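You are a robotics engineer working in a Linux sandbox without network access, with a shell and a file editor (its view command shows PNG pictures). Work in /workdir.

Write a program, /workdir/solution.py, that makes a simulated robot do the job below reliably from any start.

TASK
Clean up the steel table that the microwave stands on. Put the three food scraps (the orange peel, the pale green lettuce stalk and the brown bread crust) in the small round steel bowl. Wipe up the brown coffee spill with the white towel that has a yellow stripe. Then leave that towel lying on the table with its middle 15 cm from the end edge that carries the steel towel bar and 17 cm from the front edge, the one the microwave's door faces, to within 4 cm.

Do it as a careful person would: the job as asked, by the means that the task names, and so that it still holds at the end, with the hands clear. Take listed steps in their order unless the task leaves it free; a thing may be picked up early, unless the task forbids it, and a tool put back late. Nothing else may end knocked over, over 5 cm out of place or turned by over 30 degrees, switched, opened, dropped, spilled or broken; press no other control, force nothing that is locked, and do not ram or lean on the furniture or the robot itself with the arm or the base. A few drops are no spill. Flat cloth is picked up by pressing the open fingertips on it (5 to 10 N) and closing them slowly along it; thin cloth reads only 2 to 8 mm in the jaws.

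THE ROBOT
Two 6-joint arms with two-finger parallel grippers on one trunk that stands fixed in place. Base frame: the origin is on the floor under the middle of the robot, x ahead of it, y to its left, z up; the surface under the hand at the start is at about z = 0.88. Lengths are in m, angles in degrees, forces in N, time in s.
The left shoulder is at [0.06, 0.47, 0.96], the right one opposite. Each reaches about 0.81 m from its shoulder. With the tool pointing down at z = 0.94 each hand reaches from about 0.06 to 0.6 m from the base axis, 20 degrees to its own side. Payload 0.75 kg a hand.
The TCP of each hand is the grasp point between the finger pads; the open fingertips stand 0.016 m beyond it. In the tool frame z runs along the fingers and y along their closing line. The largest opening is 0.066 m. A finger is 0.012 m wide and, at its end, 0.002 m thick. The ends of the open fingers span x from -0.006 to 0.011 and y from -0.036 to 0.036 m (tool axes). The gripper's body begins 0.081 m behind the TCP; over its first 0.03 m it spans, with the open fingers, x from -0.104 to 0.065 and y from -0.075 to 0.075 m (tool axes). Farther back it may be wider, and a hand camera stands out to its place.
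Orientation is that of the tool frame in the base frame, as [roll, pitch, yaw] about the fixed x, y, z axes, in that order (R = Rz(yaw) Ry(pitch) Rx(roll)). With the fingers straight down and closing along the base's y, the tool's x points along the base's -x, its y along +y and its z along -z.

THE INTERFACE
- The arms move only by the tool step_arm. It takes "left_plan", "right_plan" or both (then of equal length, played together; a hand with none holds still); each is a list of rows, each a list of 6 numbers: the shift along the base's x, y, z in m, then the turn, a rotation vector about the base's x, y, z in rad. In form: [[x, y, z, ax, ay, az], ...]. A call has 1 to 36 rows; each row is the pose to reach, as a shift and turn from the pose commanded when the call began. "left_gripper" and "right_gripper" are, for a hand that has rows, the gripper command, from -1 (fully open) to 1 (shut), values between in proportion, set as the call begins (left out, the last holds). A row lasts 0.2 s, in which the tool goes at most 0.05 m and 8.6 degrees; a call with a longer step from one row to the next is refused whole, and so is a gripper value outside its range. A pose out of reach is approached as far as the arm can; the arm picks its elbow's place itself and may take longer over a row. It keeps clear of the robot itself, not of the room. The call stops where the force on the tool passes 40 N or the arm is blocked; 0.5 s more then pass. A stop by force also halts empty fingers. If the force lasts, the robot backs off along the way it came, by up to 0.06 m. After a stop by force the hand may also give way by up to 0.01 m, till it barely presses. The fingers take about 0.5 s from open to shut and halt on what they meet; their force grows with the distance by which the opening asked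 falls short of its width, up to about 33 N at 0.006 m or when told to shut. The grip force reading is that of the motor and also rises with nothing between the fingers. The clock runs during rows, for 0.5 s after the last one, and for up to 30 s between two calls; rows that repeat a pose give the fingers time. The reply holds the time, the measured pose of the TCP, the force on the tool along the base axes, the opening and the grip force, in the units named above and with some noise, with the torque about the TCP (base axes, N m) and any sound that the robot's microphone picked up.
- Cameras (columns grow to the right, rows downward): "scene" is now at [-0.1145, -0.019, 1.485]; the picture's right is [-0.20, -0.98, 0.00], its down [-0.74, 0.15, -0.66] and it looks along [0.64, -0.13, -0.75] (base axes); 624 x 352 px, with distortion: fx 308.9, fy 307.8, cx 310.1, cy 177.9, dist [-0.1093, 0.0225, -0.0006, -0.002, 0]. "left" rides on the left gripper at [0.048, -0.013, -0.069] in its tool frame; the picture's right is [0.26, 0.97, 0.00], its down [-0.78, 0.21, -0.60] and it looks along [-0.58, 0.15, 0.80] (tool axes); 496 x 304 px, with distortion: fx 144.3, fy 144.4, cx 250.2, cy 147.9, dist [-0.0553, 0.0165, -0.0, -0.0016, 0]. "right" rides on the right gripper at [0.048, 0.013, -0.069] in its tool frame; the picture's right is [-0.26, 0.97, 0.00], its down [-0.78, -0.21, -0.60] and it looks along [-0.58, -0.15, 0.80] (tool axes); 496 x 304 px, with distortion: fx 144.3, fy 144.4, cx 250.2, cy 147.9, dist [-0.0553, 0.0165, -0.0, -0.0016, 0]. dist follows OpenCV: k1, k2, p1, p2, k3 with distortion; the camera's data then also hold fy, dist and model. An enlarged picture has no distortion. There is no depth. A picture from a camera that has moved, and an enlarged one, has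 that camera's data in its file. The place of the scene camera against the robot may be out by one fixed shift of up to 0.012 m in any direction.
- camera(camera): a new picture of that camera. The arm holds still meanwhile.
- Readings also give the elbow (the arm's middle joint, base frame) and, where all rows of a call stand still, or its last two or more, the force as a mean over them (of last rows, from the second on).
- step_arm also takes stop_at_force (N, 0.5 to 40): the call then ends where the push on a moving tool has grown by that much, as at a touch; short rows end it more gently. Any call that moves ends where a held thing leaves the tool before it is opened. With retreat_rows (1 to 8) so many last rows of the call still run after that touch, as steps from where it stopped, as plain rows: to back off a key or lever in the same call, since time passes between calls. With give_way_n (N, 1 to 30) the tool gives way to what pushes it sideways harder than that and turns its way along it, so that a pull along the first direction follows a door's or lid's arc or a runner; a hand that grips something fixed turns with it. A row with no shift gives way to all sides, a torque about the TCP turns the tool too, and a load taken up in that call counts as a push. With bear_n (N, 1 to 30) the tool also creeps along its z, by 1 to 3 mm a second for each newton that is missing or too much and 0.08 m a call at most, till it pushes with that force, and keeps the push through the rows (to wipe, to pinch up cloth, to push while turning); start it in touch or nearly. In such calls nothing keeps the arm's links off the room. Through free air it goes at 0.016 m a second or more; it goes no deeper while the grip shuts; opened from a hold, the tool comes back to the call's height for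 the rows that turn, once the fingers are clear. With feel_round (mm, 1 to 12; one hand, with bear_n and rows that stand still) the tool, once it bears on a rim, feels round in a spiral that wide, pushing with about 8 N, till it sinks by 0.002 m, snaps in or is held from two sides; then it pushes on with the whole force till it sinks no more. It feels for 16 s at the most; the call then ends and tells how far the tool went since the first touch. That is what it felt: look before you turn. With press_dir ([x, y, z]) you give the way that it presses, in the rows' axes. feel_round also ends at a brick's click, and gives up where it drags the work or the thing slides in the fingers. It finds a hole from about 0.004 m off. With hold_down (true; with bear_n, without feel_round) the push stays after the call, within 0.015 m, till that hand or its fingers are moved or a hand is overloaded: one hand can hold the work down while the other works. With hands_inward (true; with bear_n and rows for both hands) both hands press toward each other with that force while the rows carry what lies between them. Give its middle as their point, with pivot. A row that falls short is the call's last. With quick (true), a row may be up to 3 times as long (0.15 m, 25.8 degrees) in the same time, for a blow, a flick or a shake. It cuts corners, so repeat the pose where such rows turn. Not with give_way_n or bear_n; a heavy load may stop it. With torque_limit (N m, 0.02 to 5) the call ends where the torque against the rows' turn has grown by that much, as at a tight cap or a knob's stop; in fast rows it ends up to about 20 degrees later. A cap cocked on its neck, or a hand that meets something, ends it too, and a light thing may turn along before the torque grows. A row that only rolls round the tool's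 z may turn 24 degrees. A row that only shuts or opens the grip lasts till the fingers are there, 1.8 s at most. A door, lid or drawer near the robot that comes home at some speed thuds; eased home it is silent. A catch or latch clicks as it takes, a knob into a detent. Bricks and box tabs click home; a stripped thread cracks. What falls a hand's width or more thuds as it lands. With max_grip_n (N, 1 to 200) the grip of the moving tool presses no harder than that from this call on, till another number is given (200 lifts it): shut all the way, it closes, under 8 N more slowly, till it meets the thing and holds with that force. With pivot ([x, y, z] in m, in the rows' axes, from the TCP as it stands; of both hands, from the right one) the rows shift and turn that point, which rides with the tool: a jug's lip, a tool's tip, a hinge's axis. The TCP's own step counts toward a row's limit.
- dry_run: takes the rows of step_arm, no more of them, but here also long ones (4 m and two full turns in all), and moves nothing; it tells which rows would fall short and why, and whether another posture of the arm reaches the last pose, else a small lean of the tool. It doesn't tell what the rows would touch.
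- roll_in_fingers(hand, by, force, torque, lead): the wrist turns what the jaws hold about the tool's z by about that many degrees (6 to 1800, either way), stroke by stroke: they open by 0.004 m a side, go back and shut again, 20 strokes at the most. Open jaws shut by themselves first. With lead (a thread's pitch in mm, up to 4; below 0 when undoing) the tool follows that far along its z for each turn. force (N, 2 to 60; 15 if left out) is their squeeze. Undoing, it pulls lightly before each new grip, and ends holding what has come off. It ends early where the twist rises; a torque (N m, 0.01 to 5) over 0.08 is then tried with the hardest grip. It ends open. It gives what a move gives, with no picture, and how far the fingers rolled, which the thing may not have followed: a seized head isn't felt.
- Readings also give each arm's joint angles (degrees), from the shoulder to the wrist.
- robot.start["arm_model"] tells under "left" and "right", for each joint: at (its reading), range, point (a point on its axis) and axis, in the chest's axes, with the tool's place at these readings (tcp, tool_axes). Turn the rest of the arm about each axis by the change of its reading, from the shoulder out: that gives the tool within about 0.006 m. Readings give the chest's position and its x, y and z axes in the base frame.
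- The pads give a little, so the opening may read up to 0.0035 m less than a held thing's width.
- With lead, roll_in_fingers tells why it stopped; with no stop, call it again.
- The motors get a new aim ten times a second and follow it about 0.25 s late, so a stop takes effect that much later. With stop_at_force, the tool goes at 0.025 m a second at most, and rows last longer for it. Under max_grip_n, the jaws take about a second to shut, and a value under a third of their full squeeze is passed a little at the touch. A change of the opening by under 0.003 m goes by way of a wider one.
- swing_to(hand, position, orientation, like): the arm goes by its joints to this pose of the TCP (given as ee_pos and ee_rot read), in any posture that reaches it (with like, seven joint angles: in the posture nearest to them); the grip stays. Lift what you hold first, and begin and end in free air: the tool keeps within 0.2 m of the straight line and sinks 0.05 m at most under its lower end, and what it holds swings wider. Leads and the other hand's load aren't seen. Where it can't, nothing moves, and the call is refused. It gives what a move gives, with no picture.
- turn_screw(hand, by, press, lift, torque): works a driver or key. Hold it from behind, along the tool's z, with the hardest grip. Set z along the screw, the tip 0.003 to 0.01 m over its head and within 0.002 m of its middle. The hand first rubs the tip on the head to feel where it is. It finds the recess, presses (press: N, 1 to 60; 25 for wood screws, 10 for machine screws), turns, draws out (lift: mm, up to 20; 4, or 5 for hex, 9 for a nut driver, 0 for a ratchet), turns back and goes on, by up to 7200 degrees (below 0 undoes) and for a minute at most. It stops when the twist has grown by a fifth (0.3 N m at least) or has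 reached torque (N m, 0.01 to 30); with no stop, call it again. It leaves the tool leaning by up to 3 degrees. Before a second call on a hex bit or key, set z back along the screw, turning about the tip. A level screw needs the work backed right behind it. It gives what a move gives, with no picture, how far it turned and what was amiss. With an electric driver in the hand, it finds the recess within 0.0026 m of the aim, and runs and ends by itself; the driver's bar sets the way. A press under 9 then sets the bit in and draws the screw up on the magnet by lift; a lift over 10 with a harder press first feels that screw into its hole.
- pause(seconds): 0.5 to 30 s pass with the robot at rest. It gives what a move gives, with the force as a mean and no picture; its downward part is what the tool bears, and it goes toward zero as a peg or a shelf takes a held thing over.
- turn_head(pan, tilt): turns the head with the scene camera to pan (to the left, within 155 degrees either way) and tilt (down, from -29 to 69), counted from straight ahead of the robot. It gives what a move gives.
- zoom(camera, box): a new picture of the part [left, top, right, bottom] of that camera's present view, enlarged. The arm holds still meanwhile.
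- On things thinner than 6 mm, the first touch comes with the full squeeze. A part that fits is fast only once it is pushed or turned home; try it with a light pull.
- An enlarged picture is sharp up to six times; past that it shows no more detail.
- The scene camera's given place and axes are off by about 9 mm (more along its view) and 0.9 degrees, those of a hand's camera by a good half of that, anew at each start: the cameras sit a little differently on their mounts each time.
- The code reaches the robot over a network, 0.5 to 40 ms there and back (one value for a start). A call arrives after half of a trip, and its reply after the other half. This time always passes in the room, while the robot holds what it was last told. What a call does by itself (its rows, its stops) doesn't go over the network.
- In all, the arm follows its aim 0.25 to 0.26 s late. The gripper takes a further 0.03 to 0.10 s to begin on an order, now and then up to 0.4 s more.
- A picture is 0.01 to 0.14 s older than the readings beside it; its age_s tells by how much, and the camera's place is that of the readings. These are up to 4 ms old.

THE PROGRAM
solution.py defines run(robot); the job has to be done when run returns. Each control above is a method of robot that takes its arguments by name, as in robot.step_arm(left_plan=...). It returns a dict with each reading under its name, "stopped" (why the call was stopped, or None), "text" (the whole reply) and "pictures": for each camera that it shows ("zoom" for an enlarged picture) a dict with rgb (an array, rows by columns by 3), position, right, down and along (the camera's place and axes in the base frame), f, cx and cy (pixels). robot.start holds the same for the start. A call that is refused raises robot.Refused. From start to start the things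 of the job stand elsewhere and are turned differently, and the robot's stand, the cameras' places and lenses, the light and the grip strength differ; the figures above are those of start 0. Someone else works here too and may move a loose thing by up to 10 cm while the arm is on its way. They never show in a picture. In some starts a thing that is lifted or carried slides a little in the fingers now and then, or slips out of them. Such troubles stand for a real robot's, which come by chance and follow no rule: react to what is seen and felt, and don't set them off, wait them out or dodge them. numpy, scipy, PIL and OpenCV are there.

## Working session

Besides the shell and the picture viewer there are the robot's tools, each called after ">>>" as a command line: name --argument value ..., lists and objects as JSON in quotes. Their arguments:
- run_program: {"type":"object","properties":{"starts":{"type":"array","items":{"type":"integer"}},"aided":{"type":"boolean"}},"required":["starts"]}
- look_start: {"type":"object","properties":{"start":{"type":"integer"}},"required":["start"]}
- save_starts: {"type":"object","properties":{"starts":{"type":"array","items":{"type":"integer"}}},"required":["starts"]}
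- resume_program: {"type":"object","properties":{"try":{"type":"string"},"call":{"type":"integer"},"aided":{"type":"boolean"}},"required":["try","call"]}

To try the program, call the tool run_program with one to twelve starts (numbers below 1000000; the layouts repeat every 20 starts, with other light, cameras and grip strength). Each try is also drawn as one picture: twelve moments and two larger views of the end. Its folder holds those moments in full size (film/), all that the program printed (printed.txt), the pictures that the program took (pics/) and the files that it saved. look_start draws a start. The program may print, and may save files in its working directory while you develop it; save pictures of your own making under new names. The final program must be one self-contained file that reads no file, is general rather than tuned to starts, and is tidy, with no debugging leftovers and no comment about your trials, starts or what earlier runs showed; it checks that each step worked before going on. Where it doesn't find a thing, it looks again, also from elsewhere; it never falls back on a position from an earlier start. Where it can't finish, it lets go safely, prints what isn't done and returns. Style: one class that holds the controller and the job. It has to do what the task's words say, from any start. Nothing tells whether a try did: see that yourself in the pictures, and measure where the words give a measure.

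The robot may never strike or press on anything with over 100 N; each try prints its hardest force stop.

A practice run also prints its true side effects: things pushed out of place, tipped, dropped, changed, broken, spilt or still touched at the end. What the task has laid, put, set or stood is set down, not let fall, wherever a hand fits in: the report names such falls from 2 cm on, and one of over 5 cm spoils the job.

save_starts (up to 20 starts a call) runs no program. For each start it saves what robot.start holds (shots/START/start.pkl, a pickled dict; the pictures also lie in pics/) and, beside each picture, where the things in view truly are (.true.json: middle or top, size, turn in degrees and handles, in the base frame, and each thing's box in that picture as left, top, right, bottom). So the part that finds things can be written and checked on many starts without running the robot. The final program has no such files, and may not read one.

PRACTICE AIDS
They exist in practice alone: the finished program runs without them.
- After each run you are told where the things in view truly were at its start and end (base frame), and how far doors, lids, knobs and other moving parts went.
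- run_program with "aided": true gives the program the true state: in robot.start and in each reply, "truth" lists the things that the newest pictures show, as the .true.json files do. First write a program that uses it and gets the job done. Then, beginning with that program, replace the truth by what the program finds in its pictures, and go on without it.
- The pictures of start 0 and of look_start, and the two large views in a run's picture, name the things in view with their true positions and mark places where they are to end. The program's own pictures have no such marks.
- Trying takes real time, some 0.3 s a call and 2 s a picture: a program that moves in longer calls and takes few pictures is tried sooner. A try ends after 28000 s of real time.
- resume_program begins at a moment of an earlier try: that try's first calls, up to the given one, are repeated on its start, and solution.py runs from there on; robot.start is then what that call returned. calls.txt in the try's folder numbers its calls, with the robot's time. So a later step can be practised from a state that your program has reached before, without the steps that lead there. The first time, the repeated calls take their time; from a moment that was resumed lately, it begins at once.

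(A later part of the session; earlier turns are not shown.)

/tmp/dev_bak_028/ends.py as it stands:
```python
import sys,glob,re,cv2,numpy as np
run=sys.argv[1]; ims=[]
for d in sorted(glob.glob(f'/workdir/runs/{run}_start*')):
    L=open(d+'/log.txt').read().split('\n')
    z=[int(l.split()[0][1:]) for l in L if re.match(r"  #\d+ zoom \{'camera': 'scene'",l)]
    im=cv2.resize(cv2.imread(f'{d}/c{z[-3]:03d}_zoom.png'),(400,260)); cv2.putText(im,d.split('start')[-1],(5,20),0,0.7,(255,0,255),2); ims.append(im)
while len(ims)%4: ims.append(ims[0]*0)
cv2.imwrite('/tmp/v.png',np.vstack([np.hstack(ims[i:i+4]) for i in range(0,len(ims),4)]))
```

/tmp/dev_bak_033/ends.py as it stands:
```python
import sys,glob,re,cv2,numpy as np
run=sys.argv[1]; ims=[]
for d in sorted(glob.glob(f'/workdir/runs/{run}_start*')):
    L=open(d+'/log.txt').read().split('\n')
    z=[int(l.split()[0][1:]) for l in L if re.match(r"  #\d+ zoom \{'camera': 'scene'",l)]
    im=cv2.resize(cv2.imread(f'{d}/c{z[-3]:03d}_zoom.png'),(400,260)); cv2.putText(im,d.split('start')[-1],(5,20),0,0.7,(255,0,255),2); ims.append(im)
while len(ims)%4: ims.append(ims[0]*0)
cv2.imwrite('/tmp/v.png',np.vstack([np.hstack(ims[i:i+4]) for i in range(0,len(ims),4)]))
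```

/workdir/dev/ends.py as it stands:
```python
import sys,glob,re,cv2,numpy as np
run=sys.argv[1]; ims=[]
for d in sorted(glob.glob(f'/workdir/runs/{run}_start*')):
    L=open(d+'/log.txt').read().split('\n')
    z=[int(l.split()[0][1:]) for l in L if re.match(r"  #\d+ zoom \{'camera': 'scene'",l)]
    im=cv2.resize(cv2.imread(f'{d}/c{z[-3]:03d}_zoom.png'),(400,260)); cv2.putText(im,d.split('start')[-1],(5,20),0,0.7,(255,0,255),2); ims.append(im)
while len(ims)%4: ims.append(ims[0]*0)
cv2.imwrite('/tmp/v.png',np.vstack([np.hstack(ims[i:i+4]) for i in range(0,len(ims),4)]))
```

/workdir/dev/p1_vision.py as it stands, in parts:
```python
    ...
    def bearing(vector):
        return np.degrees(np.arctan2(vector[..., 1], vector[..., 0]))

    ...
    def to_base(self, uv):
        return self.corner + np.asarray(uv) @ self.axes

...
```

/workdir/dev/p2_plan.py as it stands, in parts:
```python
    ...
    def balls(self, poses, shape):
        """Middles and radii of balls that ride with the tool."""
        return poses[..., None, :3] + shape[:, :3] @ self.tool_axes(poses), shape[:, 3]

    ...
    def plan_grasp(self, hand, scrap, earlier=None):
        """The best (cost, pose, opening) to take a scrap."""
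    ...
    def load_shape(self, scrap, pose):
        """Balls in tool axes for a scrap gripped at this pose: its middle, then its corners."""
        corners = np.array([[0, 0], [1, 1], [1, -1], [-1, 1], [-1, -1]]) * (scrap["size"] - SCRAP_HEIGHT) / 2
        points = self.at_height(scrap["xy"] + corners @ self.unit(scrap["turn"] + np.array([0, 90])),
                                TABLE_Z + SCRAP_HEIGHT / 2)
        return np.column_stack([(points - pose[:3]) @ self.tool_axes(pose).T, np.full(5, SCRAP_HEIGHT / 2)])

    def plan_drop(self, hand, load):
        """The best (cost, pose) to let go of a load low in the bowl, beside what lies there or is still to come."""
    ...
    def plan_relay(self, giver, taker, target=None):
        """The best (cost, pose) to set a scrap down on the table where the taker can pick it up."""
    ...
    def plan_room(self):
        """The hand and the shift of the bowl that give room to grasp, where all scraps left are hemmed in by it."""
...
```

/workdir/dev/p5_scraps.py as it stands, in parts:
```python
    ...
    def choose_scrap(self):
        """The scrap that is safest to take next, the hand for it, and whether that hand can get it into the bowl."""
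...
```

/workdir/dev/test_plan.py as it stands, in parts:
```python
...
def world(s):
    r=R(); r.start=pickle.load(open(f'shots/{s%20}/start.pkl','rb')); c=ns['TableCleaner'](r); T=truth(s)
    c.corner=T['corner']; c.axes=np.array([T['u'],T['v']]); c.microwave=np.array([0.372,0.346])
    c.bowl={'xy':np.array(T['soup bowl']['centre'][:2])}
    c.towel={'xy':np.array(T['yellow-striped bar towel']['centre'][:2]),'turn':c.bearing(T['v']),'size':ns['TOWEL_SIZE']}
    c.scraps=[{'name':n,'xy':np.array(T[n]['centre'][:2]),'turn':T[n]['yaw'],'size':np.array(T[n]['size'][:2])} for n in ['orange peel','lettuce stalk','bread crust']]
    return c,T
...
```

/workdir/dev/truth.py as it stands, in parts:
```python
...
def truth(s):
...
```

```bash
cd /workdir && python3 dev/towel_err.py 033; python3 dev/ends.py 033; for s in 510 514; do echo == $s; grep -n -B2 -A4 "STOP" runs/033_start$s/log.txt | cut -c1-260; done
```

```text
033_start308  [0 -1] a-1 | 1: true-goal [-12 -59] seen-true [3 1] a-31 | 2: true-goal [0 12] seen-true [0 -3] a-3
033_start508  [0 1] a0 | 1: true-goal [-25 -56] seen-true [-1 -2] a-9 | 2: true-goal [20 -1] seen-true [8 3] a-22 | 3: true-goal [-6 13] seen-true [-1 -4] a2
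033_start510  [0 4] a0 | 1: true-goal [-16 -39] seen-true [2 3] a-0 | 2: true-goal [-4 -13] seen-true [3 1] a-8
033_start512  [0 -1] a-2 | 1: true-goal [-23 -49] seen-true [1 -2] a-13 | 2: true-goal [8 -8] seen-true [2 0] a-24
033_start513  [1 2] a-2 | 1: true-goal [-18 -45] seen-true [4 0] a-6 | 2: true-goal [6 -1] seen-true [5 2] a-10
033_start514  [1 3] a-2 | 1: true-goal [-10 -40] seen-true [3 1] a-6 | 2: true-goal [5 -4] seen-true [4 4] a-9
033_start515  [-1 2] a0 | 1: true-goal [-29 -53] seen-true [2 2] a4 | 2: true-goal [4 -15] seen-true [6 -4] a-3
033_start516  [0 -2] a-2 | 1: true-goal [-20 -55] seen-true [0 -1] a-19 | 2: true-goal [13 -3] seen-true [-1 -2] a-21
033_start517  [-1 2] a0 | 1: true-goal [-19 -44] seen-true [4 0] a-4 | 2: true-goal [-6 -8] seen-true [6 -6] a1
033_start518  [0 -1] a-2 | 1: true-goal [-19 -45] seen-true [2 -1] a-8 | 2: true-goal [4 -4] seen-true [1 1] a-13
033_start519  [0 1] a-2 | 1: true-goal [-10 -45] seen-true [1 -1] a-6 | 2: true-goal [14 1] seen-true [0 2] a-11
033_start530  [-1 1] a0 | 1: true-goal [-24 -33] seen-true [2 0] a-3 | 2: true-goal [2 -5] seen-true [3 0] a-4
== 510
448-  #184 t306.9 r n1 d[ 0.  0. 20.]  [0.6872, -0.1882, 0.8928] [178.6, 46.5, -168.4] F [-1.0, -0.6, -2.1] w 0.0655 0.3  
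449-  #185 t309.6 r n6 d[0. 0. 0.] {'max_grip_n': 15, 'right_gripper': 1.0} [0.686, -0.1867, 0.893] [178.7, 46.3, -168.1] F [4.9, 2.8, 0.3] w 0.038 13.0  
450:  #186 t310.8 r n3 d[ 8.  5. 62.]  [0.6859, -0.1897, 0.8976] [177.4, 44.6, -170.9] F [5.5, 3.2, 3.4] w 0.0382 13.3 STOP stopped in row 3 (right hand): the force on the tool passed its limit at 40 
451-  #187 t312.3 r n5 d[ 6.  7. 53.]  [0.686, -0.1896, 0.897] [178.5, 44.5, -168.8] F [-19.0, -11.0, -18.5] w 0.0382 13.4  
452:  #188 t313.4 r n3 d[ 1.  1. 26.]  [0.6867, -0.1913, 0.903] [178.3, 43.9, -169.7] F [12.6, 6.0, 6.9] w 0.0382 12.8 STOP stopped in row 3 (right hand): the force on the tool passed its limit at 40 
453-  #189 t314.8 r n4 d[ 5.  5. 48.]  [0.6873, -0.1915, 0.9047] [178.2, 43.5, -169.5] F [-13.1, -7.6, -12.6] w 0.0382 14.3  
454-  #190 t315.9 r n2 d[ 1.  1. 18.]  [0.6894, -0.1927, 0.9163] [179.3, 43.1, -169.0] F [-16.0, -9.7, -14.6] w 0.0382 12.7  
455-  #191 t317.4 r n5 d[-42.  -6.  26.]  [0.6548, -0.1895, 0.9744] [179.7, 47.6, -166.4] F [24.5, 12.8, 0.7] w 0.038 12.9  
456-pick_up ['right', {'xy': [0.7072, -0.1889], 'turn': 30.2235, 'size': [0.0569, 0.049], 'whole': True}] -> None 
--
593-  #254 t414.8 r n3 d[0. 0. 0.] {'bear_n': 8, 'right_gripper': -0.52} [0.4017, -0.18, 0.9009] [178.1, 17.0, -135.7] F [0.5, 1.5, 14.4] w 0.0498 1.5  
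594-  #255 t416.8 r n3 d[0. 0. 0.] {'bear_n': 8, 'right_gripper': 0.0} [0.402, -0.1799, 0.9008] [178.3, 17.1, -135.8] F [-1.4, 0.2, 10.0] w 0.0333 2.6  
595:  #256 t417.9 r n3 d[0. 0. 0.] {'bear_n': 8, 'right_gripper': 0.52} [0.4025, -0.1793, 0.9008] [177.9, 17.4, -135.8] F [3.7, 2.5, 2.8] w 0.0184 0.0 STOP stopped in row 2 (right hand): the held thing left the tool; the commanded  
596-  #257 t423.9 r n3 d[0. 0. 0.] {'bear_n': 8, 'right_gripper': 1.0} [0.406, -0.1755, 0.9005] [178.0, 19.4, -135.9] F [2.2, 1.9, 13.4] w 0.0023 9.2  
597-  #258 t425.0 r n3 d[0. 0. 0.] {'bear_n': 8, 'right_gripper': 1.0} [0.406, -0.1755, 0.9005] [178.0, 19.4, -135.9] F [1.4, 1.6, 14.6] w 0.0023 9.2  
598-pinch_towel ['right'] -> None 
599-  #259 t428.6 r n15 d[ 162. -142.    2.] {'bear_n': 5} [0.5636, -0.3086, 0.9013] [177.7, 15.7, -135.6] F [-19.0, 0.3, 9.8] w 0.0019 7.9  
== 514
372-  #167 t281.0 r n10 d[0. 0. 0.] {'bear_n': 8, 'right_gripper': -1.0} [0.349, -0.2976, 0.9011] [177.9, 16.9, 176.5] F [-2.3, -0.9, 14.1] w 0.066 0.1  
373-  #168 t282.3 r n3 d[0. 0. 0.] {'bear_n': 8, 'right_gripper': -0.52} [0.3494, -0.2974, 0.901] [177.8, 16.9, 176.5] F [-0.9, 0.9, 14.2] w 0.0509 2.5  
374:  #169 t283.5 r n3 d[0. 0. 0.] {'bear_n': 8, 'right_gripper': 0.0} [0.35, -0.2981, 0.9014] [177.8, 17.1, 176.1] F [-2.6, -1.8, 0.3] w 0.0362 0.0 STOP stopped in row 2 (right hand): the held thing left the tool; the commanded  
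375:  #170 t285.1 r n3 d[0. 0. 0.] {'bear_n': 8, 'right_gripper': 0.52} [0.3536, -0.2953, 0.9014] [176.7, 18.3, 175.9] F [-4.2, -1.2, -0.1] w 0.017 3.5 STOP stopped in row 2 (right hand): the held thing left the tool; the commanded  
376-  #171 t291.0 r n3 d[0. 0. 0.] {'bear_n': 8, 'right_gripper': 1.0} [0.3569, -0.2929, 0.901] [175.7, 19.5, 175.7] F [-0.6, -0.7, 14.0] w 0.0089 9.5  
377-  #172 t292.1 r n3 d[0. 0. 0.] {'bear_n': 8, 'right_gripper': 1.0} [0.3569, -0.2929, 0.901] [175.7, 19.5, 175.7] F [-0.4, 1.1, 12.3] w 0.0089 9.5  
378-pinch_towel ['right'] -> None 
379-  #173 t295.9 r n16 d[220.  16.   0.] {'bear_n': 5} [0.5729, -0.2745, 0.901] [178.6, 15.2, 178.6] F [-17.0, -3.6, 8.7] w 0.0089 8.9  
--
466-  #214 t373.8 r n3 d[0. 0. 0.] {'bear_n': 8, 'right_gripper': 0.0} [0.3583, -0.2673, 0.9011] [178.3, 15.6, 171.8] F [1.8, 2.9, 13.3] w 0.0334 1.9  
467-  #215 t375.6 r n3 d[0. 0. 0.] {'bear_n': 8, 'right_gripper': 0.52} [0.3583, -0.2684, 0.9005] [178.6, 15.6, 172.1] F [-0.7, -0.2, 14.2] w 0.0166 4.9  
468:  #216 t376.5 r n3 d[0. 0. 0.] {'bear_n': 8, 'right_gripper': 1.0} [0.3593, -0.2684, 0.9024] [178.6, 15.8, 172.5] F [-3.7, -3.0, 0.4] w 0.0084 32.1 STOP stopped in row 1 (right hand): the force on the tool passed its limit at 40 
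469-  #217 t377.6 r n3 d[0. 0. 0.] {'bear_n': 8, 'right_gripper': 1.0} [0.3626, -0.2664, 0.902] [177.7, 16.9, 172.6] F [3.4, 3.1, 17.0] w 0.0084 32.8  
470-pinch_towel ['right'] -> None 
471-  #218 t378.9 r n4 d[39.  8.  0.] {'bear_n': 5} [0.3977, -0.2583, 0.9021] [178.9, 14.7, 177.6] F [-10.7, -5.7, 9.2] w 0.0084 31.8  
472-  #219 t381.7 r n5 d[0. 0. 0.] {'right_gripper': -1.0} [0.3989, -0.2584, 0.9025] [178.9, 14.9, 177.4] F [-0.3, -0.7, 0.1] w 0.0658 0.1  
```

View /tmp/v.png

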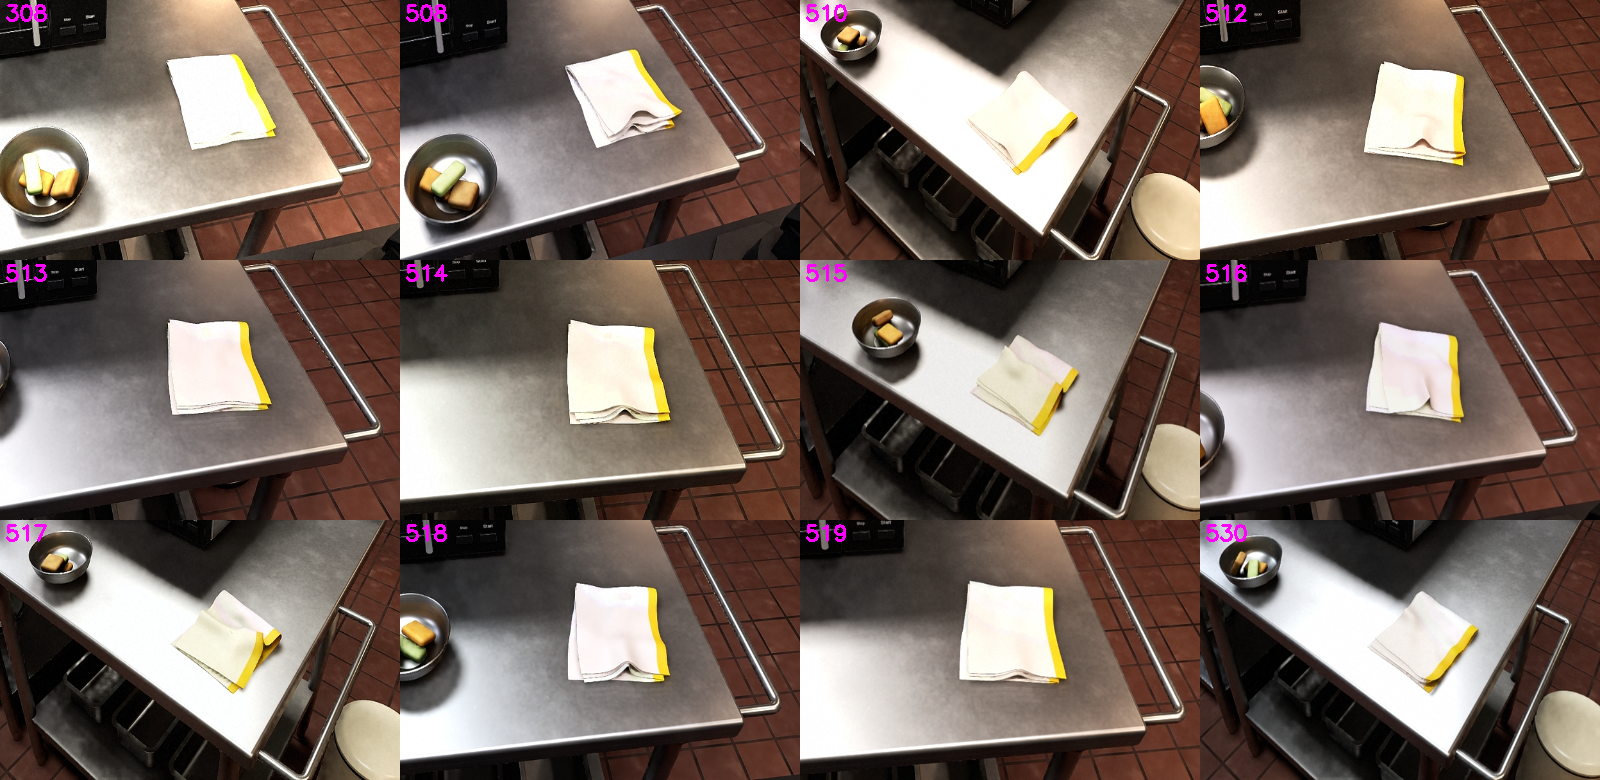

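```bash
cd /workdir && grep -n "TROUBLE\|^sink\|^choose_scrap\|^pick_up\|^set_down" runs/033_start510/log.txt | cut -c1-250; echo; awk '/pick_up TROUBLE the fingers touched/{print NR}' runs/033_start510/log.txt | while read n; do sed -n "$((n-16)),$((n))p" runs/033_start510/log.txt | cut -c1-230; echo; done
```

```text
35:choose_scrap [] -> [{'xy': [0.4608, -0.0582], 'turn': 59.6986, 'size': [0.0513, 0.0354], 'whole': True}, 'left', True] 
72:sink ['left', [0.4359, -0.0593, 0.8994, -30.5306, 36.0]] -> -0.0028 
77:pick_up ['left', {'xy': [0.4414, -0.0626], 'turn': 60.6374, 'size': [0.0513, 0.0354], 'whole': True}] -> None 
96:sink ['left', [0.6762, 0.1599, 0.904, -26.721, 45.0]] -> 0.0136 
115:choose_scrap [] -> [{'xy': [0.3957, -0.0243], 'turn': 32.7568, 'size': [0.0618, 0.0264], 'whole': True}, 'left', True] 
141:sink ['left', [0.3882, -0.023, 0.8989, 11.0617, 48.0]] -> -0.0029 
144:pick_up TROUBLE the fingers closed on nothing
164:choose_scrap [] -> [{'xy': [0.4426, -0.0529], 'turn': 34.1406, 'size': [0.0614, 0.0259], 'whole': True}, 'right', False] 
176:check_scrap TROUBLE a scrap is no longer where it was
177:pick_up TROUBLE a scrap is no longer where it was
194:choose_scrap [] -> [{'xy': [0.4614, -0.0515], 'turn': 34.1384, 'size': [0.0614, 0.0259], 'whole': True}, 'right', False] 
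230:sink ['right', [0.4764, -0.044, 0.8988, 34.9841, 20.0]] -> 0.0017 
235:pick_up ['right', {'xy': [0.4795, -0.0419], 'turn': 34.8493, 'size': [0.0614, 0.0259], 'whole': True}] -> None 
245:sink ['right', [0.4738, -0.0625, 0.8991, 105.0, 24.0]] -> 0.0042 
249:set_down ['right', [0.4738, -0.0625, 0.8991, 105.0, 24.0]] -> None 
265:choose_scrap [] -> [{'xy': [0.4871, -0.0627], 'turn': 106.2124, 'size': [0.0625, 0.0256], 'whole': True}, 'left', True] 
292:sink ['left', [0.4459, -0.0761, 0.8993, -71.2991, 40.0]] -> -0.0023 
297:pick_up ['left', {'xy': [0.4482, -0.0828], 'turn': 104.6183, 'size': [0.0625, 0.0256], 'whole': True}] -> None 
314:sink ['left', [0.6425, 0.1685, 0.922, -27.3789, 40.0]] -> -0.0018 
333:choose_scrap [] -> [{'xy': [0.653, -0.201], 'turn': 120.2787, 'size': [0.0418, 0.0388], 'whole': True}, 'right', False] 
358:sink ['right', [0.6874, -0.1912, 0.8992, 23.7731, 44.0]] -> 0.0278 
359:pick_up TROUBLE the fingers touched something above the table
376:choose_scrap [] -> [{'xy': [0.7028, -0.1835], 'turn': 116.5491, 'size': [0.0422, 0.0383], 'whole': True}, 'right', False] 
402:sink ['right', [0.6924, -0.1903, 0.8992, 17.777, 44.0]] -> 0.0312 
403:pick_up TROUBLE the fingers touched something above the table
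420:choose_scrap [] -> [{'xy': [0.7041, -0.1856], 'turn': 116.5491, 'size': [0.0422, 0.0383], 'whole': True}, 'right', False] 
447:sink ['right', [0.6947, -0.193, 0.8989, 12.4558, 48.0]] -> -0.0008 
456:pick_up ['right', {'xy': [0.7072, -0.1889], 'turn': 30.2235, 'size': [0.0569, 0.049], 'whole': True}] -> None 
464:sink ['right', [0.4798, -0.0701, 0.8994, 105.0, 32.0]] -> 0.0018 
468:set_down ['right', [0.4798, -0.0701, 0.8994, 105.0, 32.0]] -> None 
484:choose_scrap [] -> [{'xy': [0.5018, -0.0865], 'turn': 110.7878, 'size': [0.0391, 0.037], 'whole': True}, 'left', True] 
511:sink ['left', [0.4583, -0.0956, 0.8989, -63.5873, 48.0]] -> -0.0024 
516:pick_up ['left', {'xy': [0.4619, -0.1029], 'turn': 110.162, 'size': [0.0391, 0.037], 'whole': True}] -> None 
534:sink ['left', [0.6491, 0.163, 0.928, -27.5399, 50.0]] -> 0.005 
591:sink ['right', [0.4102, -0.1866, 0.9034, 43.8876, 16.0]] -> 0.0012 
682:sink ['right', [0.4334, -0.1776, 0.9034, 43.0864, 16.0]] -> 0.0001 

   seen [([0.697, -0.181], [49, 47], 1)]
   seen [([0.697, -0.181], [48, 47], 1)]
check_scrap ['right', {'xy': [0.6972, -0.1813], 'turn': 118.7731, 'size': [0.0418, 0.0388], 'whole': True}] -> None [0.0233, 0.0092]
  #147 t250.8 r n6 d[ 32.  15. -32.]  [0.6771, -0.1834, 0.93] [178.5, 42.7, -156.3] F [-24.5, -11.9, -3.0] w 0.0655 0.1  
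  #148 camera {'camera': 'right'}
      truth [('orange', [0.68, 0.177, 0.894], 66.0), ('soup b', [0.672, 0.179, 0.906], 99.0), ('lettuc', [0.652, 0.188, 0.909], 154.0), ('bread ', [0.665, -0.175, 0.889], -60.0), ('yellow', [0.39, -0.173, 0.884], None)]
calibrate ['right', 'pic', [0.685, -0.1898, 0.9346, 23.7853, 44.5698]] -> None {'left': [-1.0, -2.0, 0.5, -0.8], 'right': [-0.4, -2.2, -1.8, 1.3]}
  #149 zoom {'camera': 'right', 'box': [154, 0, 329, 112]}
      truth [('orange', [0.68, 0.177, 0.894], 66.0), ('soup b', [0.672, 0.179, 0.906], 99.0), ('lettuc', [0.652, 0.188, 0.909], 154.0), ('bread ', [0.665, -0.175, 0.889], -60.0), ('yellow', [0.39, -0.173, 0.884], None)]
   seen [([0.703, -0.182], [54, 48], 0)]
   seen [([0.703, -0.183], [55, 45], 1)]
check_scrap ['right', {'xy': [0.7032, -0.1833], 'turn': 120.2626, 'size': [0.0418, 0.0388], 'whole': True}] -> None [0.0293, 0.0072]
  #150 t252.6 r n5 d[ 2. -1.  0.] {'bear_n': 3} [0.6798, -0.1822, 0.9227] [178.3, 43.0, -156.6] F [2.9, 1.3, 9.8] w 0.0655 0.0  
  #151 t254.1 r n5 d[-0. -2.  0.] {'bear_n': 3} [0.6799, -0.1823, 0.9226] [178.3, 43.1, -156.6] F [1.3, 1.8, 7.6] w 0.0654 0.2  
  #152 t255.7 r n5 d[0. 0. 0.] {'bear_n': 3} [0.6798, -0.1825, 0.9225] [178.3, 43.0, -156.5] F [6.7, 4.4, 8.8] w 0.0654 0.1  
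sink ['right', [0.6874, -0.1912, 0.8992, 23.7731, 44.0]] -> 0.0278 
pick_up TROUBLE the fingers touched something above the table

   seen [([0.697, -0.185], [47, 47], 1)]
check_scrap ['right', {'xy': [0.6965, -0.1853], 'turn': 117.777, 'size': [0.0422, 0.0383], 'whole': True}] -> None [0.0231, 0.0053]
  #161 t274.4 r n5 d[ 24.   7. -34.]  [0.6765, -0.1821, 0.93] [178.9, 42.7, -162.0] F [-24.4, -12.0, -1.8] w 0.0655 0.1  
  #162 camera {'camera': 'right'}
      truth [('orange', [0.68, 0.177, 0.894], 66.0), ('soup b', [0.672, 0.179, 0.906], 99.0), ('lettuc', [0.652, 0.188, 0.909], 154.0), ('bread ', [0.665, -0.175, 0.889], -60.0), ('yellow', [0.39, -0.173, 0.884], None)]
calibrate ['right', 'pic', [0.6842, -0.1877, 0.935, 18.1252, 44.7322]] -> None {'left': [-1.0, -2.0, 0.5, -0.8], 'right': [-0.5, -2.2, -1.8, 1.2]}
  #163 zoom {'camera': 'right', 'box': [141, 0, 325, 111]}
      truth [('orange', [0.68, 0.177, 0.894], 66.0), ('soup b', [0.672, 0.179, 0.906], 99.0), ('lettuc', [0.652, 0.188, 0.909], 154.0), ('bread ', [0.665, -0.175, 0.889], -60.0), ('yellow', [0.39, -0.173, 0.884], None)]
   seen [([0.704, -0.186], [54, 48], 0)]
   seen [([0.704, -0.186], [53, 47], 1)]
check_scrap ['right', {'xy': [0.7041, -0.1856], 'turn': 118.6454, 'size': [0.0422, 0.0383], 'whole': True}] -> None [0.0307, 0.0051]
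  #164 t275.7 r n2 d[ 7. -1. -1.]  [0.6837, -0.1834, 0.9292] [178.3, 42.8, -162.4] F [-26.7, -11.4, -2.1] w 0.0655 0.0  
  #165 t277.2 r n5 d[ 0. -0.  0.] {'bear_n': 3} [0.6854, -0.1833, 0.9258] [177.9, 43.2, -162.9] F [0.6, 1.7, 12.7] w 0.0655 0.1  
  #166 t278.8 r n5 d[-1. -0.  0.] {'bear_n': 3} [0.6854, -0.1836, 0.9255] [178.1, 43.1, -162.8] F [-9.1, -3.3, 4.4] w 0.0655 0.6  
  #167 t280.3 r n5 d[0. 0. 0.] {'bear_n': 3} [0.6856, -0.1835, 0.9253] [178.1, 43.4, -162.8] F [-7.4, -2.0, 10.7] w 0.0657 0.1  
sink ['right', [0.6924, -0.1903, 0.8992, 17.777, 44.0]] -> 0.0312 
pick_up TROUBLE the fingers touched something above the table
```

```bash
cd /workdir && cat dev/truth.py dev/test_plan.py; ls shots | tr '\n' ' '
```

```text
import json,numpy as np
def truth(s):
    T={}
    for c in ['scene','left','right']:
        for t in json.load(open(f'/workdir/shots/{s%20}/pics/000_{c}.true.json'))['things']:
            T[t['name']]=t
    tw=np.array(T['yellow-striped bar towel']['centre'][:2]); cs=np.array(T['yellow-striped bar towel']['corners'])[:,:2]
    d=cs[0]-cs[3]; a=np.radians(round(np.degrees(np.arctan2(d[1],d[0]))/45)*45)
    v=np.array([np.cos(a),np.sin(a)]); u=np.array([-v[1],v[0]])
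    T['corner']=tw-0.113*u-0.12*v; T['u']=u; T['v']=v
    return T
if __name__=='__main__':
    for s in range(20):
        T=truth(s); f=lambda n:((np.array(T[n]['centre'][:2])-T['corner'])@np.array([T['u'],T['v']]).T).round(3)
        print(s,T['corner'].round(3),T['v'].round(2),[ (n[:5],*f(n).tolist()) for n in ['orange peel','lettuce stalk','bread crust','soup bowl']])
import sys,time; sys.path.insert(0,'dev')
from util import *; from truth import truth
ns=cleaner(); UP=ns['UP']
np.set_printoptions(precision=3,suppress=True,linewidth=200)
class R: pass
def world(s):
    r=R(); r.start=pickle.load(open(f'shots/{s%20}/start.pkl','rb')); c=ns['TableCleaner'](r); T=truth(s)
    c.corner=T['corner']; c.axes=np.array([T['u'],T['v']]); c.microwave=np.array([0.372,0.346])
    c.bowl={'xy':np.array(T['soup bowl']['centre'][:2])}
    c.towel={'xy':np.array(T['yellow-striped bar towel']['centre'][:2]),'turn':c.bearing(T['v']),'size':ns['TOWEL_SIZE']}
    c.scraps=[{'name':n,'xy':np.array(T[n]['centre'][:2]),'turn':T[n]['yaw'],'size':np.array(T[n]['size'][:2])} for n in ['orange peel','lettuce stalk','bread crust']]
    return c,T
if __name__=='__main__':
  for s in range(20):
    c,T=world(s); t=time.time(); print('start',s)
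    for sc in c.scraps:
        line=f"   {sc['name'][:3]}"
        for h in ('left','right'):
            cost,p,w=c.plan_grasp(h,sc)
            if p is None: line+=f' | {h[0]} --'; continue
            g=c.gaps(h,np.array([p,p+0.025*UP]),w,sc)
            dc,dp=c.plan_drop(h,c.load_shape(sc,p))
            line+=f" | {h[0]} {cost:.1f} rel{p[3]-c.azimuth(h,p):.0f} sk{c.wrap(p[3]-sc['turn'],90):.0f} L{p[4]:.0f} w{w*1e3:.0f} f{g['furniture'].min()*1e3:.0f} b{g['bowl'].min()*1e3:.0f} l{g['low'].min()*1e3:.0f} drop {dc:.1f}"+(f" L{dp[4]:.0f} z{dp[2]:.3f}" if np.isfinite(dc) else '')
        print(line)
    rc,rp=c.plan_relay('right','left'); print('   relay',round(rc,1),rp,c.to_table(rp),'t',round(time.time()-t,1))
0 1 10 11 12 13 14 15 16 17 18 19 2 3 4 5 6 7 8 9 
```

```bash
cd /workdir && python3 dev/truth.py; grep -h "^survey" runs/033_start5*/log.txt | head -1 | cut -c1-400; python3 - <<'EOF'
import glob,re
for d in sorted(glob.glob('/workdir/runs/028_start*')+glob.glob('/workdir/runs/027_start*')):
    L=open(d+'/log.txt').read()
    m=re.search(r"plan_pinch \[(.*?)\] -> (.*)",L)
    print(d[-12:],m.group(0)[:140] if m else None, len(re.findall('^slide_bowl',L,re.M)), len(re.findall('^set_down',L,re.M)))
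EOF
```

```text
0 [ 0.26  -0.203] [ 0.71 -0.71] [('orang', 0.272, 0.025), ('lettu', 0.283, 0.252), ('bread', 0.323, 0.16), ('soup ', 0.574, 0.073)]
1 [ 0.228 -0.51 ] [1. 0.] [('orang', 0.347, 0.082), ('lettu', 0.229, 0.088), ('bread', 0.383, 0.242), ('soup ', 0.53, 0.226)]
2 [ 0.228 -0.51 ] [1. 0.] [('orang', 0.281, 0.091), ('lettu', 0.397, 0.223), ('bread', 0.286, 0.226), ('soup ', 0.554, 0.059)]
3 [ 0.225 -0.309] [ 0.71 -0.71] [('orang', 0.281, 0.022), ('lettu', 0.259, 0.178), ('bread', 0.356, 0.304), ('soup ', 0.418, 0.073)]
4 [ 0.278 -0.46 ] [1. 0.] [('orang', 0.283, 0.069), ('lettu', 0.529, 0.136), ('bread', 0.386, 0.224), ('soup ', 0.69, 0.142)]
5 [ 0.225 -0.168] [ 0.71 -0.71] [('orang', 0.258, 0.026), ('lettu', 0.239, 0.246), ('bread', 0.388, 0.227), ('soup ', 0.551, 0.121)]
6 [ 0.228 -0.41 ] [1. 0.] [('orang', 0.356, 0.039), ('lettu', 0.352, 0.199), ('bread', 0.451, 0.275), ('soup ', 0.59, 0.168)]
7 [ 0.225 -0.168] [ 0.71 -0.71] [('orang', 0.327, 0.154), ('lettu', 0.228, 0.168), ('bread', 0.219, 0.243), ('soup ', 0.45, 0.08)]
8 [ 0.228 -0.51 ] [1. 0.] [('orang', 0.275, 0.176), ('lettu', 0.214, 0.081), ('bread', 0.408, 0.254), ('soup ', 0.47, 0.076)]
9 [ 0.228 -0.51 ] [1. 0.] [('orang', 0.256, 0.073), ('lettu', 0.242, 0.177), ('bread', 0.317, 0.259), ('soup ', 0.516, 0.178)]
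10 [ 0.225 -0.168] [ 0.71 -0.71] [('orang', 0.249, 0.078), ('lettu', 0.241, 0.019), ('bread', 0.306, 0.316), ('soup ', 0.566, 0.077)]
11 [0.228 0.19 ] [1. 0.] [('orang', 0.268, 0.037), ('lettu', 0.231, 0.252), ('bread', 0.378, 0.298), ('soup ', 0.41, 0.117)]
12 [ 0.278 -0.46 ] [1. 0.] [('orang', 0.263, 0.041), ('lettu', 0.251, 0.124), ('bread', 0.329, 0.282), ('soup ', 0.505, 0.189)]
13 [ 0.278 -0.46 ] [1. 0.] [('orang', 0.278, 0.053), ('lettu', 0.341, 0.185), ('bread', 0.42, 0.156), ('soup ', 0.557, 0.185)]
14 [ 0.228 -0.41 ] [1. 0.] [('orang', 0.25, 0.077), ('lettu', 0.259, 0.173), ('bread', 0.494, 0.234), ('soup ', 0.592, 0.102)]
15 [ 0.225 -0.239] [ 0.71 -0.71] [('orang', 0.276, 0.058), ('lettu', 0.325, 0.227), ('bread', 0.242, 0.383), ('soup ', 0.443, 0.087)]
16 [ 0.228 -0.51 ] [1. 0.] [('orang', 0.392, 0.179), ('lettu', 0.274, 0.15), ('bread', 0.574, 0.245), ('soup ', 0.567, 0.08)]
17 [ 0.26  -0.203] [ 0.71 -0.71] [('orang', 0.295, 0.077), ('lettu', 0.236, 0.143), ('bread', 0.365, 0.287), ('soup ', 0.53, 0.093)]
18 [ 0.228 -0.41 ] [1. 0.] [('orang', 0.218, 0.094), ('lettu', 0.231, 0.178), ('bread', 0.473, 0.311), ('soup ', 0.5, 0.172)]
19 [ 0.228 -0.41 ] [1. 0.] [('orang', 0.472, 0.063), ('lettu', 0.425, 0.131), ('bread', 0.483, 0.199), ('soup ', 0.636, 0.152)]
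survey ['fn'] -> [{'xy': [0.4763, -0.1127], 'turn': 145.6984, 'size': [0.0414, 0.0389], 'whole': True}, {'xy': [0.3955, -0.2433], 'turn': 13.0175, 'size': [0.05, 0.0351], 'whole': True}, {'xy': [0.3034, -0.304], 'turn': 172.3928, 'size': [0.0608, 0.0257], 'whole': True}] [{'xy': [0.2964, -0.0499]}, {'xy': [0.3433, -0.4072], 'turn': 178.1027, 'size': [0.18, 0.152]}, [{'xy': [0.4763, -0.1127], 'turn
027_start202 plan_pinch ['arr(18, 2)'] -> ['right', [0.348, -0.3974, 0.9034, -1.7465, 16.0]]  0 0
027_start209 plan_pinch ['arr(18, 2)'] -> ['right', [0.3421, -0.4023, 0.9034, -2.2545, 16.0]]  0 0
027_start210 plan_pinch ['arr(18, 2)'] -> ['right', [0.3865, -0.1844, 0.9034, 44.5851, 16.0]]  0 1
027_start213 plan_pinch ['arr(18, 2)'] -> ['right', [0.3839, -0.3666, 0.9034, 89.2259, 16.0]]  0 0
027_start214 plan_pinch ['arr(18, 2)'] -> ['right', [0.3606, -0.2906, 0.9034, -1.3213, 16.0]]  0 0
027_start215 plan_pinch ['arr(18, 2)'] -> ['right', [0.3928, -0.2587, 0.9034, 44.6989, 16.0]]  0 0
027_start216 plan_pinch ['arr(18, 2)'] -> ['right', [0.3413, -0.3955, 0.9034, -1.5845, 16.0]]  0 0
027_start219 plan_pinch ['arr(18, 2)'] -> ['right', [0.3621, -0.2839, 0.9034, -1.5992, 16.0]]  0 2
028_start300 plan_pinch ['arr(18, 2)'] -> ['right', [0.4185, -0.2026, 0.9034, 45.3483, 16.0]]  0 2
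028_start301 plan_pinch ['arr(18, 2)'] -> ['right', [0.3485, -0.3793, 0.9034, -1.117, 16.0]]  0 2
028_start303 plan_pinch ['arr(18, 2)'] -> ['right', [0.3915, -0.3362, 0.9034, 44.6227, 16.0]]  0 0
028_start304 plan_pinch ['arr(18, 2)'] -> ['right', [0.4158, -0.3446, 0.9038, -1.155, 20.0]]  0 0
028_start305 plan_pinch ['arr(18, 2)'] -> ['right', [0.3992, -0.1806, 0.9034, 46.0358, 16.0]]  0 5
028_start306 plan_pinch ['arr(18, 2)'] -> ['right', [0.3413, -0.2958, 0.9034, -1.8126, 16.0]]  0 0
028_start307 plan_pinch ['arr(18, 2)'] -> ['right', [0.3971, -0.1845, 0.9034, 44.4011, 16.0]]  0 1
028_start308 plan_pinch ['arr(18, 2)'] -> ['right', [0.3686, -0.4043, 0.9034, -2.2673, 16.0]]  0 0
028_start311 plan_pinch ['arr(18, 2)'] -> ['left', [0.3425, 0.2988, 0.9034, -0.1635, 16.0]]  0 0
028_start312 plan_pinch ['arr(18, 2)'] -> ['right', [0.4032, -0.3459, 0.9034, -1.877, 16.0]]  0 0
028_start317 plan_pinch ['arr(18, 2)'] -> ['right', [0.4157, -0.213, 0.9034, 44.5421, 16.0]]  0 2
028_start318 plan_pinch ['arr(18, 2)'] -> ['right', [0.333, -0.2931, 0.9034, -1.7954, 16.0]]  2 2
```

```bash
cd /workdir && nproc && cat > dev/mc.py <<'EOF'
import sys,time; sys.path.insert(0,'dev')
from test_plan import *
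from multiprocessing import Pool
names=['orange peel','lettuce stalk','bread crust']
def layout(s):
    T=truth(s); A=np.array([T['u'],T['v']]); f=lambda n:(np.array(T[n]['centre'][:2])-T['corner'])@A.T
    return f('soup bowl'),[(f(n),T[n]['yaw']-np.degrees(np.arctan2(T['v'][1],T['v'][0])),np.array(T[n]['size'][:2])) for n in names]
def reach(c,xy): return min(np.linalg.norm(xy-c.shoulder[h][:2]) for h in ('left','right'))
def sim(job):
    stand,lay,seed=job; rng=np.random.default_rng(seed)
    c,T=world(stand); b,sc=layout(lay); turn=c.bearing(T['v'])
    c.bowl={'xy':c.to_base(b)}
    c.scraps=[{'name':n,'xy':c.to_base(p),'turn':rng.uniform(0,180),'size':s,'whole':True} for n,(p,t,s) in zip(names,sc)]
    c.spill=np.array([[0.12,0.26],[0.18,0.26],[0.18,0.33],[0.12,0.33]])
    far=max(reach(c,s['xy']) for s in c.scraps),reach(c,c.bowl['xy'])
    if far[0]>0.72 or far[1]>0.74: return job,far,'skip',[]
    log=[]
    try:
        for _ in range(12):
            if not c.scraps: return job,far,'ok',log
            room=c.plan_room()
            if room is not None:
                c.bowl={'xy':c.bowl['xy']+room[1]}; log.append(('slide',room[0][0])); continue
            scrap,hand,direct=c.choose_scrap()
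            cost,pose,w=c.plan_grasp(hand,scrap); load=c.load_shape(scrap,pose)
            c.scraps=[o for o in c.scraps if o is not scrap]
            if direct:
                dc,dp=c.plan_drop(hand,load); log.append((scrap['name'][0],hand[0],round(cost),round(dc)))
                c.in_bowl.append(c.balls(dp,load)[0]-np.r_[c.bowl['xy'],0.003]); c.delivered+=1
            else:
                rc,rp=c.plan_relay(hand,'left' if hand=='right' else 'right'); log.append((scrap['name'][0],hand[0],round(cost),'relay',round(rc)))
                c.scraps.append(dict(scrap,xy=c.balls(rp,load)[0][0,:2],turn=scrap['turn']+rp[3]-pose[3]))
        return job,far,'loop',log
    except Exception as e: return job,far,'FAIL '+str(e),log
if __name__=='__main__':
    stands=[0,1,3,4,5,6,11,15]
    print([ (s,*(round(x,2) for x in (lambda c:(max(reach(c,q['xy']) for q in c.scraps),reach(c,c.bowl['xy'])))(world(s)[0]))) for s in range(20)])
    jobs=[(s,l,s*100+l) for s in stands for l in range(20)]
    with Pool(4) as p: R=p.map(sim,jobs,1)
    import collections; print(collections.Counter(r[2] for r in R))
    for r in R:
        worst=max([x for e in r[3] for x in e if isinstance(x,int)]+[0])
        if r[2] not in('ok','skip') or worst>20: print(r[0][:2],np.round(r[1],2),r[2],r[3])
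EOF
time OMP_NUM_THREADS=1 OPENBLAS_NUM_THREADS=1 timeout 560 python3 dev/mc.py
```

```text
2
[(0, np.float64(0.66), np.float64(0.73)), (1, np.float64(0.53), np.float64(0.6)), (2, np.float64(0.53), np.float64(0.48)), (3, np.float64(0.66), np.float64(0.65)), (4, np.float64(0.59), np.float64(0.43)), (5, np.float64(0.73), np.float64(0.72)), (6, np.float64(0.62), np.float64(0.44)), (7, np.float64(0.66), np.float64(0.66)), (8, np.float64(0.56), np.float64(0.49)), (9, np.float64(0.51), np.float64(0.58)), (10, np.float64(0.67), np.float64(0.69)), (11, np.float64(0.48), np.float64(0.31)), (12, np.float64(0.6), np.float64(0.59)), (13, np.float64(0.57), np.float64(0.55)), (14, np.float64(0.56), np.float64(0.39)), (15, np.float64(0.63), np.float64(0.71)), (16, np.float64(0.58), np.float64(0.48)), (17, np.float64(0.74), np.float64(0.74)), (18, np.float64(0.63), np.float64(0.51)), (19, np.float64(0.54), np.float64(0.4))]
real	9m20.017s
user	0m0.404s
sys	0m0.090s
```

```bash
cd /workdir && python3 - <<'EOF'
s=open('dev/mc.py').read()
i=s.index("    print([ (s,")
s=s[:i]+'''    jobs=[(s,l,s*100+l) for l in range(20) for s in stands]
    with Pool(2) as p:
        for r in p.imap_unordered(sim,jobs,1): print(r[0][:2],np.round(r[1],2),r[2],r[3],flush=True)
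'''
open('dev/mc.py','w').write(s)
EOF
pkill -f dev/mc.py; cat dev/util.py | head -30; (OMP_NUM_THREADS=1 OPENBLAS_NUM_THREADS=1 nohup python3 dev/mc.py > /tmp/mc.txt 2>&1 &) ; sleep 420; cat /tmp/mc.txt | grep -v skip
```

```text
import json,numpy as np,cv2,pickle,glob,os
from PIL import Image
def load(path):
    d=json.load(open(path.replace('.png','.json')))
    pic={k:(np.array(v) if isinstance(v,list) else v) for k,v in d.items()}
    pic['rgb']=np.array(Image.open(path).convert('RGB'))
    return pic
def cleaner(parts=None):
    src=''.join(open(p).read() for p in sorted(glob.glob('/workdir/dev/p[0-9]_*.py')))
    ns={}; exec(compile(src,'joined','exec'),ns); return ns
def tile(ims,cols,out):
    h=max(i.shape[0] for i in ims); w=max(i.shape[1] for i in ims)
    rows=(len(ims)+cols-1)//cols
    big=np.zeros((rows*h,cols*w,3),np.uint8)
    for k,i in enumerate(ims): big[k//cols*h:k//cols*h+i.shape[0],k%cols*w:k%cols*w+i.shape[1]]=i
    Image.fromarray(big).save(out)
def rep(c,T,scraps):
    out=[]
    for x in scraps:
        n=min(['orange peel','lettuce stalk','bread crust'],key=lambda n:np.linalg.norm(x['xy']-T[n]['centre'][:2]))
        e=(x['xy']-T[n]['centre'][:2])*1e3
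        out.append(f"{n[:3] if np.linalg.norm(e)<45 else 'FALSE'} e({e[0]:.0f},{e[1]:.0f}) a{c.wrap(x['turn']-T[n]['yaw'],90):.0f} s{x['size'][0]*1e3:.0f}x{x['size'][1]*1e3:.0f} h{x.get('hue',0):.2f} p{x.get('pallor',0):.2f} f{x.get('filled',0):.2f}{'' if x['whole'] else ' cut'}")
    return ' | '.join(out)
(0, 0) [0.66 0.73] ok [('o', 'l', 1, 9), ('l', 'r', 1, 'relay', 4), ('l', 'l', 2, 13), ('b', 'r', 2, 'relay', 4), ('b', 'l', 2, 17)]
(1, 0) [0.49 0.47] ok [('l', 'r', 1, 2), ('b', 'r', 0, 4), ('o', 'r', 1, 8)]
(4, 0) [0.55 0.46] ok [('o', 'r', 0, 4), ('b', 'r', 0, 5), ('l', 'r', 2, 7)]
(5, 0) [0.66 0.68] ok [('o', 'l', 0, 4), ('b', 'l', 6, 6), ('l', 'r', 2, 'relay', 2), ('l', 'l', 2, 10)]
(6, 0) [0.54 0.39] ok [('b', 'l', 1, 1), ('l', 'r', 1, 5), ('o', 'r', 0, 8)]
(11, 0) [0.42 0.38] ok [('o', 'l', 0, 2), ('l', 'l', 1, 2), ('b', 'l', 0, 3)]
(15, 0) [0.61 0.72] ok [('o', 'l', 5, 8), ('l', 'r', 0, 'relay', 2), ('l', 'l', 2, 9), ('b', 'r', 1, 'relay', 2), ('b', 'l', 2, 13)]
(1, 1) [0.53 0.6 ] ok [('b', 'r', 1, 3), ('l', 'r', 0, 5), ('o', 'r', 0, 8)]
(4, 1) [0.61 0.6 ] ok [('o', 'l', 1, 2), ('l', 'r', 0, 7), ('b', 'r', 1, 11)]
(6, 1) [0.6  0.53] ok [('o', 'l', 0, 2), ('b', 'l', 6, 2), ('l', 'r', 0, 10)]
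(11, 1) [0.42 0.47] ok [('l', 'l', 0, 2), ('o', 'l', 0, 3), ('b', 'l', 1, 6)]
(1, 2) [0.53 0.48] ok [('o', 'r', 0, 2), ('b', 'r', 0, 3), ('l', 'l', 2, 4)]
(3, 2) [0.67 0.74] ok [('b', 'r', 0, 23), ('o', 'r', 1, 'relay', 8), ('o', 'l', 5, 11), ('l', 'r', 12, 'relay', 8), ('l', 'l', 9, 17)]
(4, 2) [0.6  0.47] ok [('o', 'r', 0, 4), ('l', 'l', 2, 3), ('b', 'r', 0, 7)]
(6, 2) [0.6 0.4] ok [('l', 'l', 1, 1), ('o', 'r', 0, 4), ('b', 'r', 0, 8)]
(11, 2) [0.41 0.36] ok [('l', 'l', 0, 2), ('b', 'l', 0, 2), ('o', 'l', 1, 4)]
(15, 2) [0.7 0.7] ok [('o', 'l', 3, 5), ('b', 'r', 1, 'relay', 2), ('b', 'l', 2, 6), ('l', 'r', 25, 'relay', 2), ('l', 'l', 5, 7)]
(1, 3) [0.57 0.45] ok [('l', 'r', 0, 1), ('o', 'r', 0, 3), ('b', 'r', 5, 5)]
(3, 3) [0.66 0.65] ok [('o', 'r', 0, 4), ('l', 'r', 0, 6), ('b', 'r', 5, 13)]
(5, 3) [0.72 0.65] ok [('o', 'l', 2, 3), ('l', 'r', 0, 12), ('b', 'r', 17, 'relay', 2), ('b', 'l', 3, 10)]
(4, 3) [0.64 0.52] ok [('l', 'r', 0, 1), ('o', 'r', 0, 3), ('b', 'r', 7, 4)]
(11, 3) [0.48 0.28] ok [('l', 'l', 0, 1), ('o', 'l', 0, 3), ('b', 'l', 5, 4)]
(6, 3) [0.63 0.52] ok [('l', 'r', 0, 2), ('o', 'r', 0, 3), ('b', 'r', 4, 5)]
(15, 3) [0.69 0.69] ok [('o', 'r', 1, 6), ('l', 'r', 2, 7), ('b', 'r', 18, 16)]
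(1, 4) [0.54 0.42] ok [('l', 'l', 0, 2), ('b', 'l', 3, 1), ('o', 'r', 1, 9)]
(4, 4) [0.59 0.43] ok [('l', 'l', 0, 2), ('b', 'l', 2, 1), ('o', 'l', 10, 4)]
(11, 4) [0.41 0.51] ok [('l', 'l', 0, 1), ('b', 'l', 0, 2), ('o', 'l', 0, 6)]
(6, 4) [0.59 0.36] ok [('l', 'l', 0, 1), ('b', 'l', 3, 1), ('o', 'l', 5, 3)]
(4, 5) [0.6  0.51] ok [('b', 'r', 1, 3), ('o', 'r', 1, 6), ('l', 'r', 0, 11)]
(1, 5) [0.53 0.52] ok [('b', 'r', 1, 2), ('l', 'r', 0, 3), ('o', 'r', 1, 6)]
(11, 5) [0.42 0.4 ] ok [('b', 'l', 0, 2), ('o', 'l', 0, 3), ('l', 'l', 1, 5)]
(6, 5) [0.6  0.44] ok [('b', 'r', 1, 4), ('o', 'r', 0, 5), ('l', 'r', 1, 9)]
(4, 6) [0.68 0.51] ok [('o', 'l', 5, 2), ('l', 'r', 0, 8), ('b', 'r', 6, 10)]
(1, 6) [0.6  0.51] ok [('o', 'r', 0, 4), ('l', 'r', 0, 6), ('b', 'r', 2, 8)]
(11, 6) [0.47 0.46] ok [('l', 'l', 0, 2), ('o', 'l', 0, 3), ('b', 'l', 4, 5)]
(6, 6) [0.62 0.44] ok [('o', 'l', 0, 2), ('l', 'l', 1, 2), ('b', 'l', 4, 3)]
(0, 7) [0.67 0.71] ok [('l', 'r', 1, 19), ('b', 'r', 0, 'relay', 4), ('b', 'l', 2, 10), ('o', 'r', 5, 'relay', 4), ('o', 'l', 6, 15)]
(1, 7) [0.45 0.48] ok [('l', 'r', 0, 1), ('b', 'r', 0, 3), ('o', 'r', 1, 7)]
(3, 7) [0.58 0.69] ok [('b', 'r', 1, 6), ('l', 'r', 1, 6), ('o', 'r', 4, 12)]
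(4, 7) [0.51 0.55] ok [('l', 'r', 0, 2), ('o', 'r', 0, 3), ('b', 'r', 0, 6)]
(5, 7) [0.66 0.66] ok [('o', 'r', 1, 'relay', 2), ('o', 'l', 1, 3), ('l', 'r', 0, 'relay', 2), ('l', 'l', 1, 4), ('b', 'r', 0, 'relay', 2), ('b', 'l', 1, 6)]
(6, 7) [0.5 0.5] ok [('l', 'r', 1, 2), ('b', 'r', 0, 3), ('o', 'l', 3, 2)]
(11, 7) [0.42 0.3 ] ok [('o', 'l', 0, 2), ('b', 'l', 0, 3), ('l', 'l', 1, 5)]
(15, 7) [0.62 0.7 ] ok [('l', 'r', 0, 10), ('b', 'r', 0, 14), ('o', 'r', 2, 21)]
(3, 8) [0.69 0.7 ] ok [('o', 'r', 1, 6), ('l', 'r', 4, 11), ('b', 'r', 8, 15)]
(1, 8) [0.56 0.49] ok [('o', 'r', 0, 2), ('b', 'r', 1, 1), ('l', 'r', 1, 5)]
(4, 8) [0.63 0.55] ok [('b', 'r', 1, 2), ('o', 'r', 1, 3), ('l', 'r', 4, 6)]
(6, 8) [0.63 0.48] ok [('b', 'r', 1, 2), ('o', 'r', 0, 3), ('l', 'l', 5, 3)]
(11, 8) [0.44 0.31] ok [('l', 'l', 0, 1), ('b', 'l', 1, 1), ('o', 'l', 1, 5)]
(15, 8) [0.72 0.7 ] ok [('l', 'l', 7, 4), ('o', 'r', 0, 13), ('b', 'r', 5, 20)]
(1, 9) [0.51 0.58] ok [('b', 'r', 1, 2), ('o', 'r', 0, 3), ('l', 'r', 0, 6)]
(4, 9) [0.58 0.57] ok [('o', 'r', 0, 4), ('l', 'r', 0, 7), ('b', 'r', 1, 10)]
(6, 9) [0.57 0.5 ] ok [('o', 'l', 1, 1), ('l', 'r', 0, 6), ('b', 'r', 1, 10)]
(11, 9) [0.43 0.42] ok [('l', 'l', 0, 1), ('b', 'l', 1, 2), ('o', 'l', 1, 5)]
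(0, 10) [0.69 0.73] ok [('o', 'l', 7, 9), ('l', 'l', 13, 12), ('b', 'r', 9, 'relay', 4), ('b', 'l', 3, 14)]
(1, 10) [0.55 0.48] ok [('o', 'r', 0, 3), ('l', 'r', 0, 3), ('b', 'r', 2, 7)]
(4, 10) [0.62 0.47] ok [('o', 'r', 1, 3), ('l', 'r', 1, 5), ('b', 'r', 3, 12)]
(5, 10) [0.67 0.69] ok [('l', 'l', 1, 4), ('o', 'l', 1, 6), ('b', 'r', 5, 'relay', 2), ('b', 'l', 2, 12)]
(6, 10) [0.61 0.4 ] ok [('b', 'r', 2, 3), ('o', 'r', 2, 4), ('l', 'l', 2, 6)]
(11, 10) [0.48 0.38] ok [('l', 'l', 1, 1), ('o', 'l', 1, 3), ('b', 'l', 5, 5)]
(15, 10) [0.65 0.72] ok [('l', 'l', 1, 7), ('o', 'l', 5, 9), ('b', 'r', 5, 'relay', 2), ('b', 'l', 2, 12)]
```

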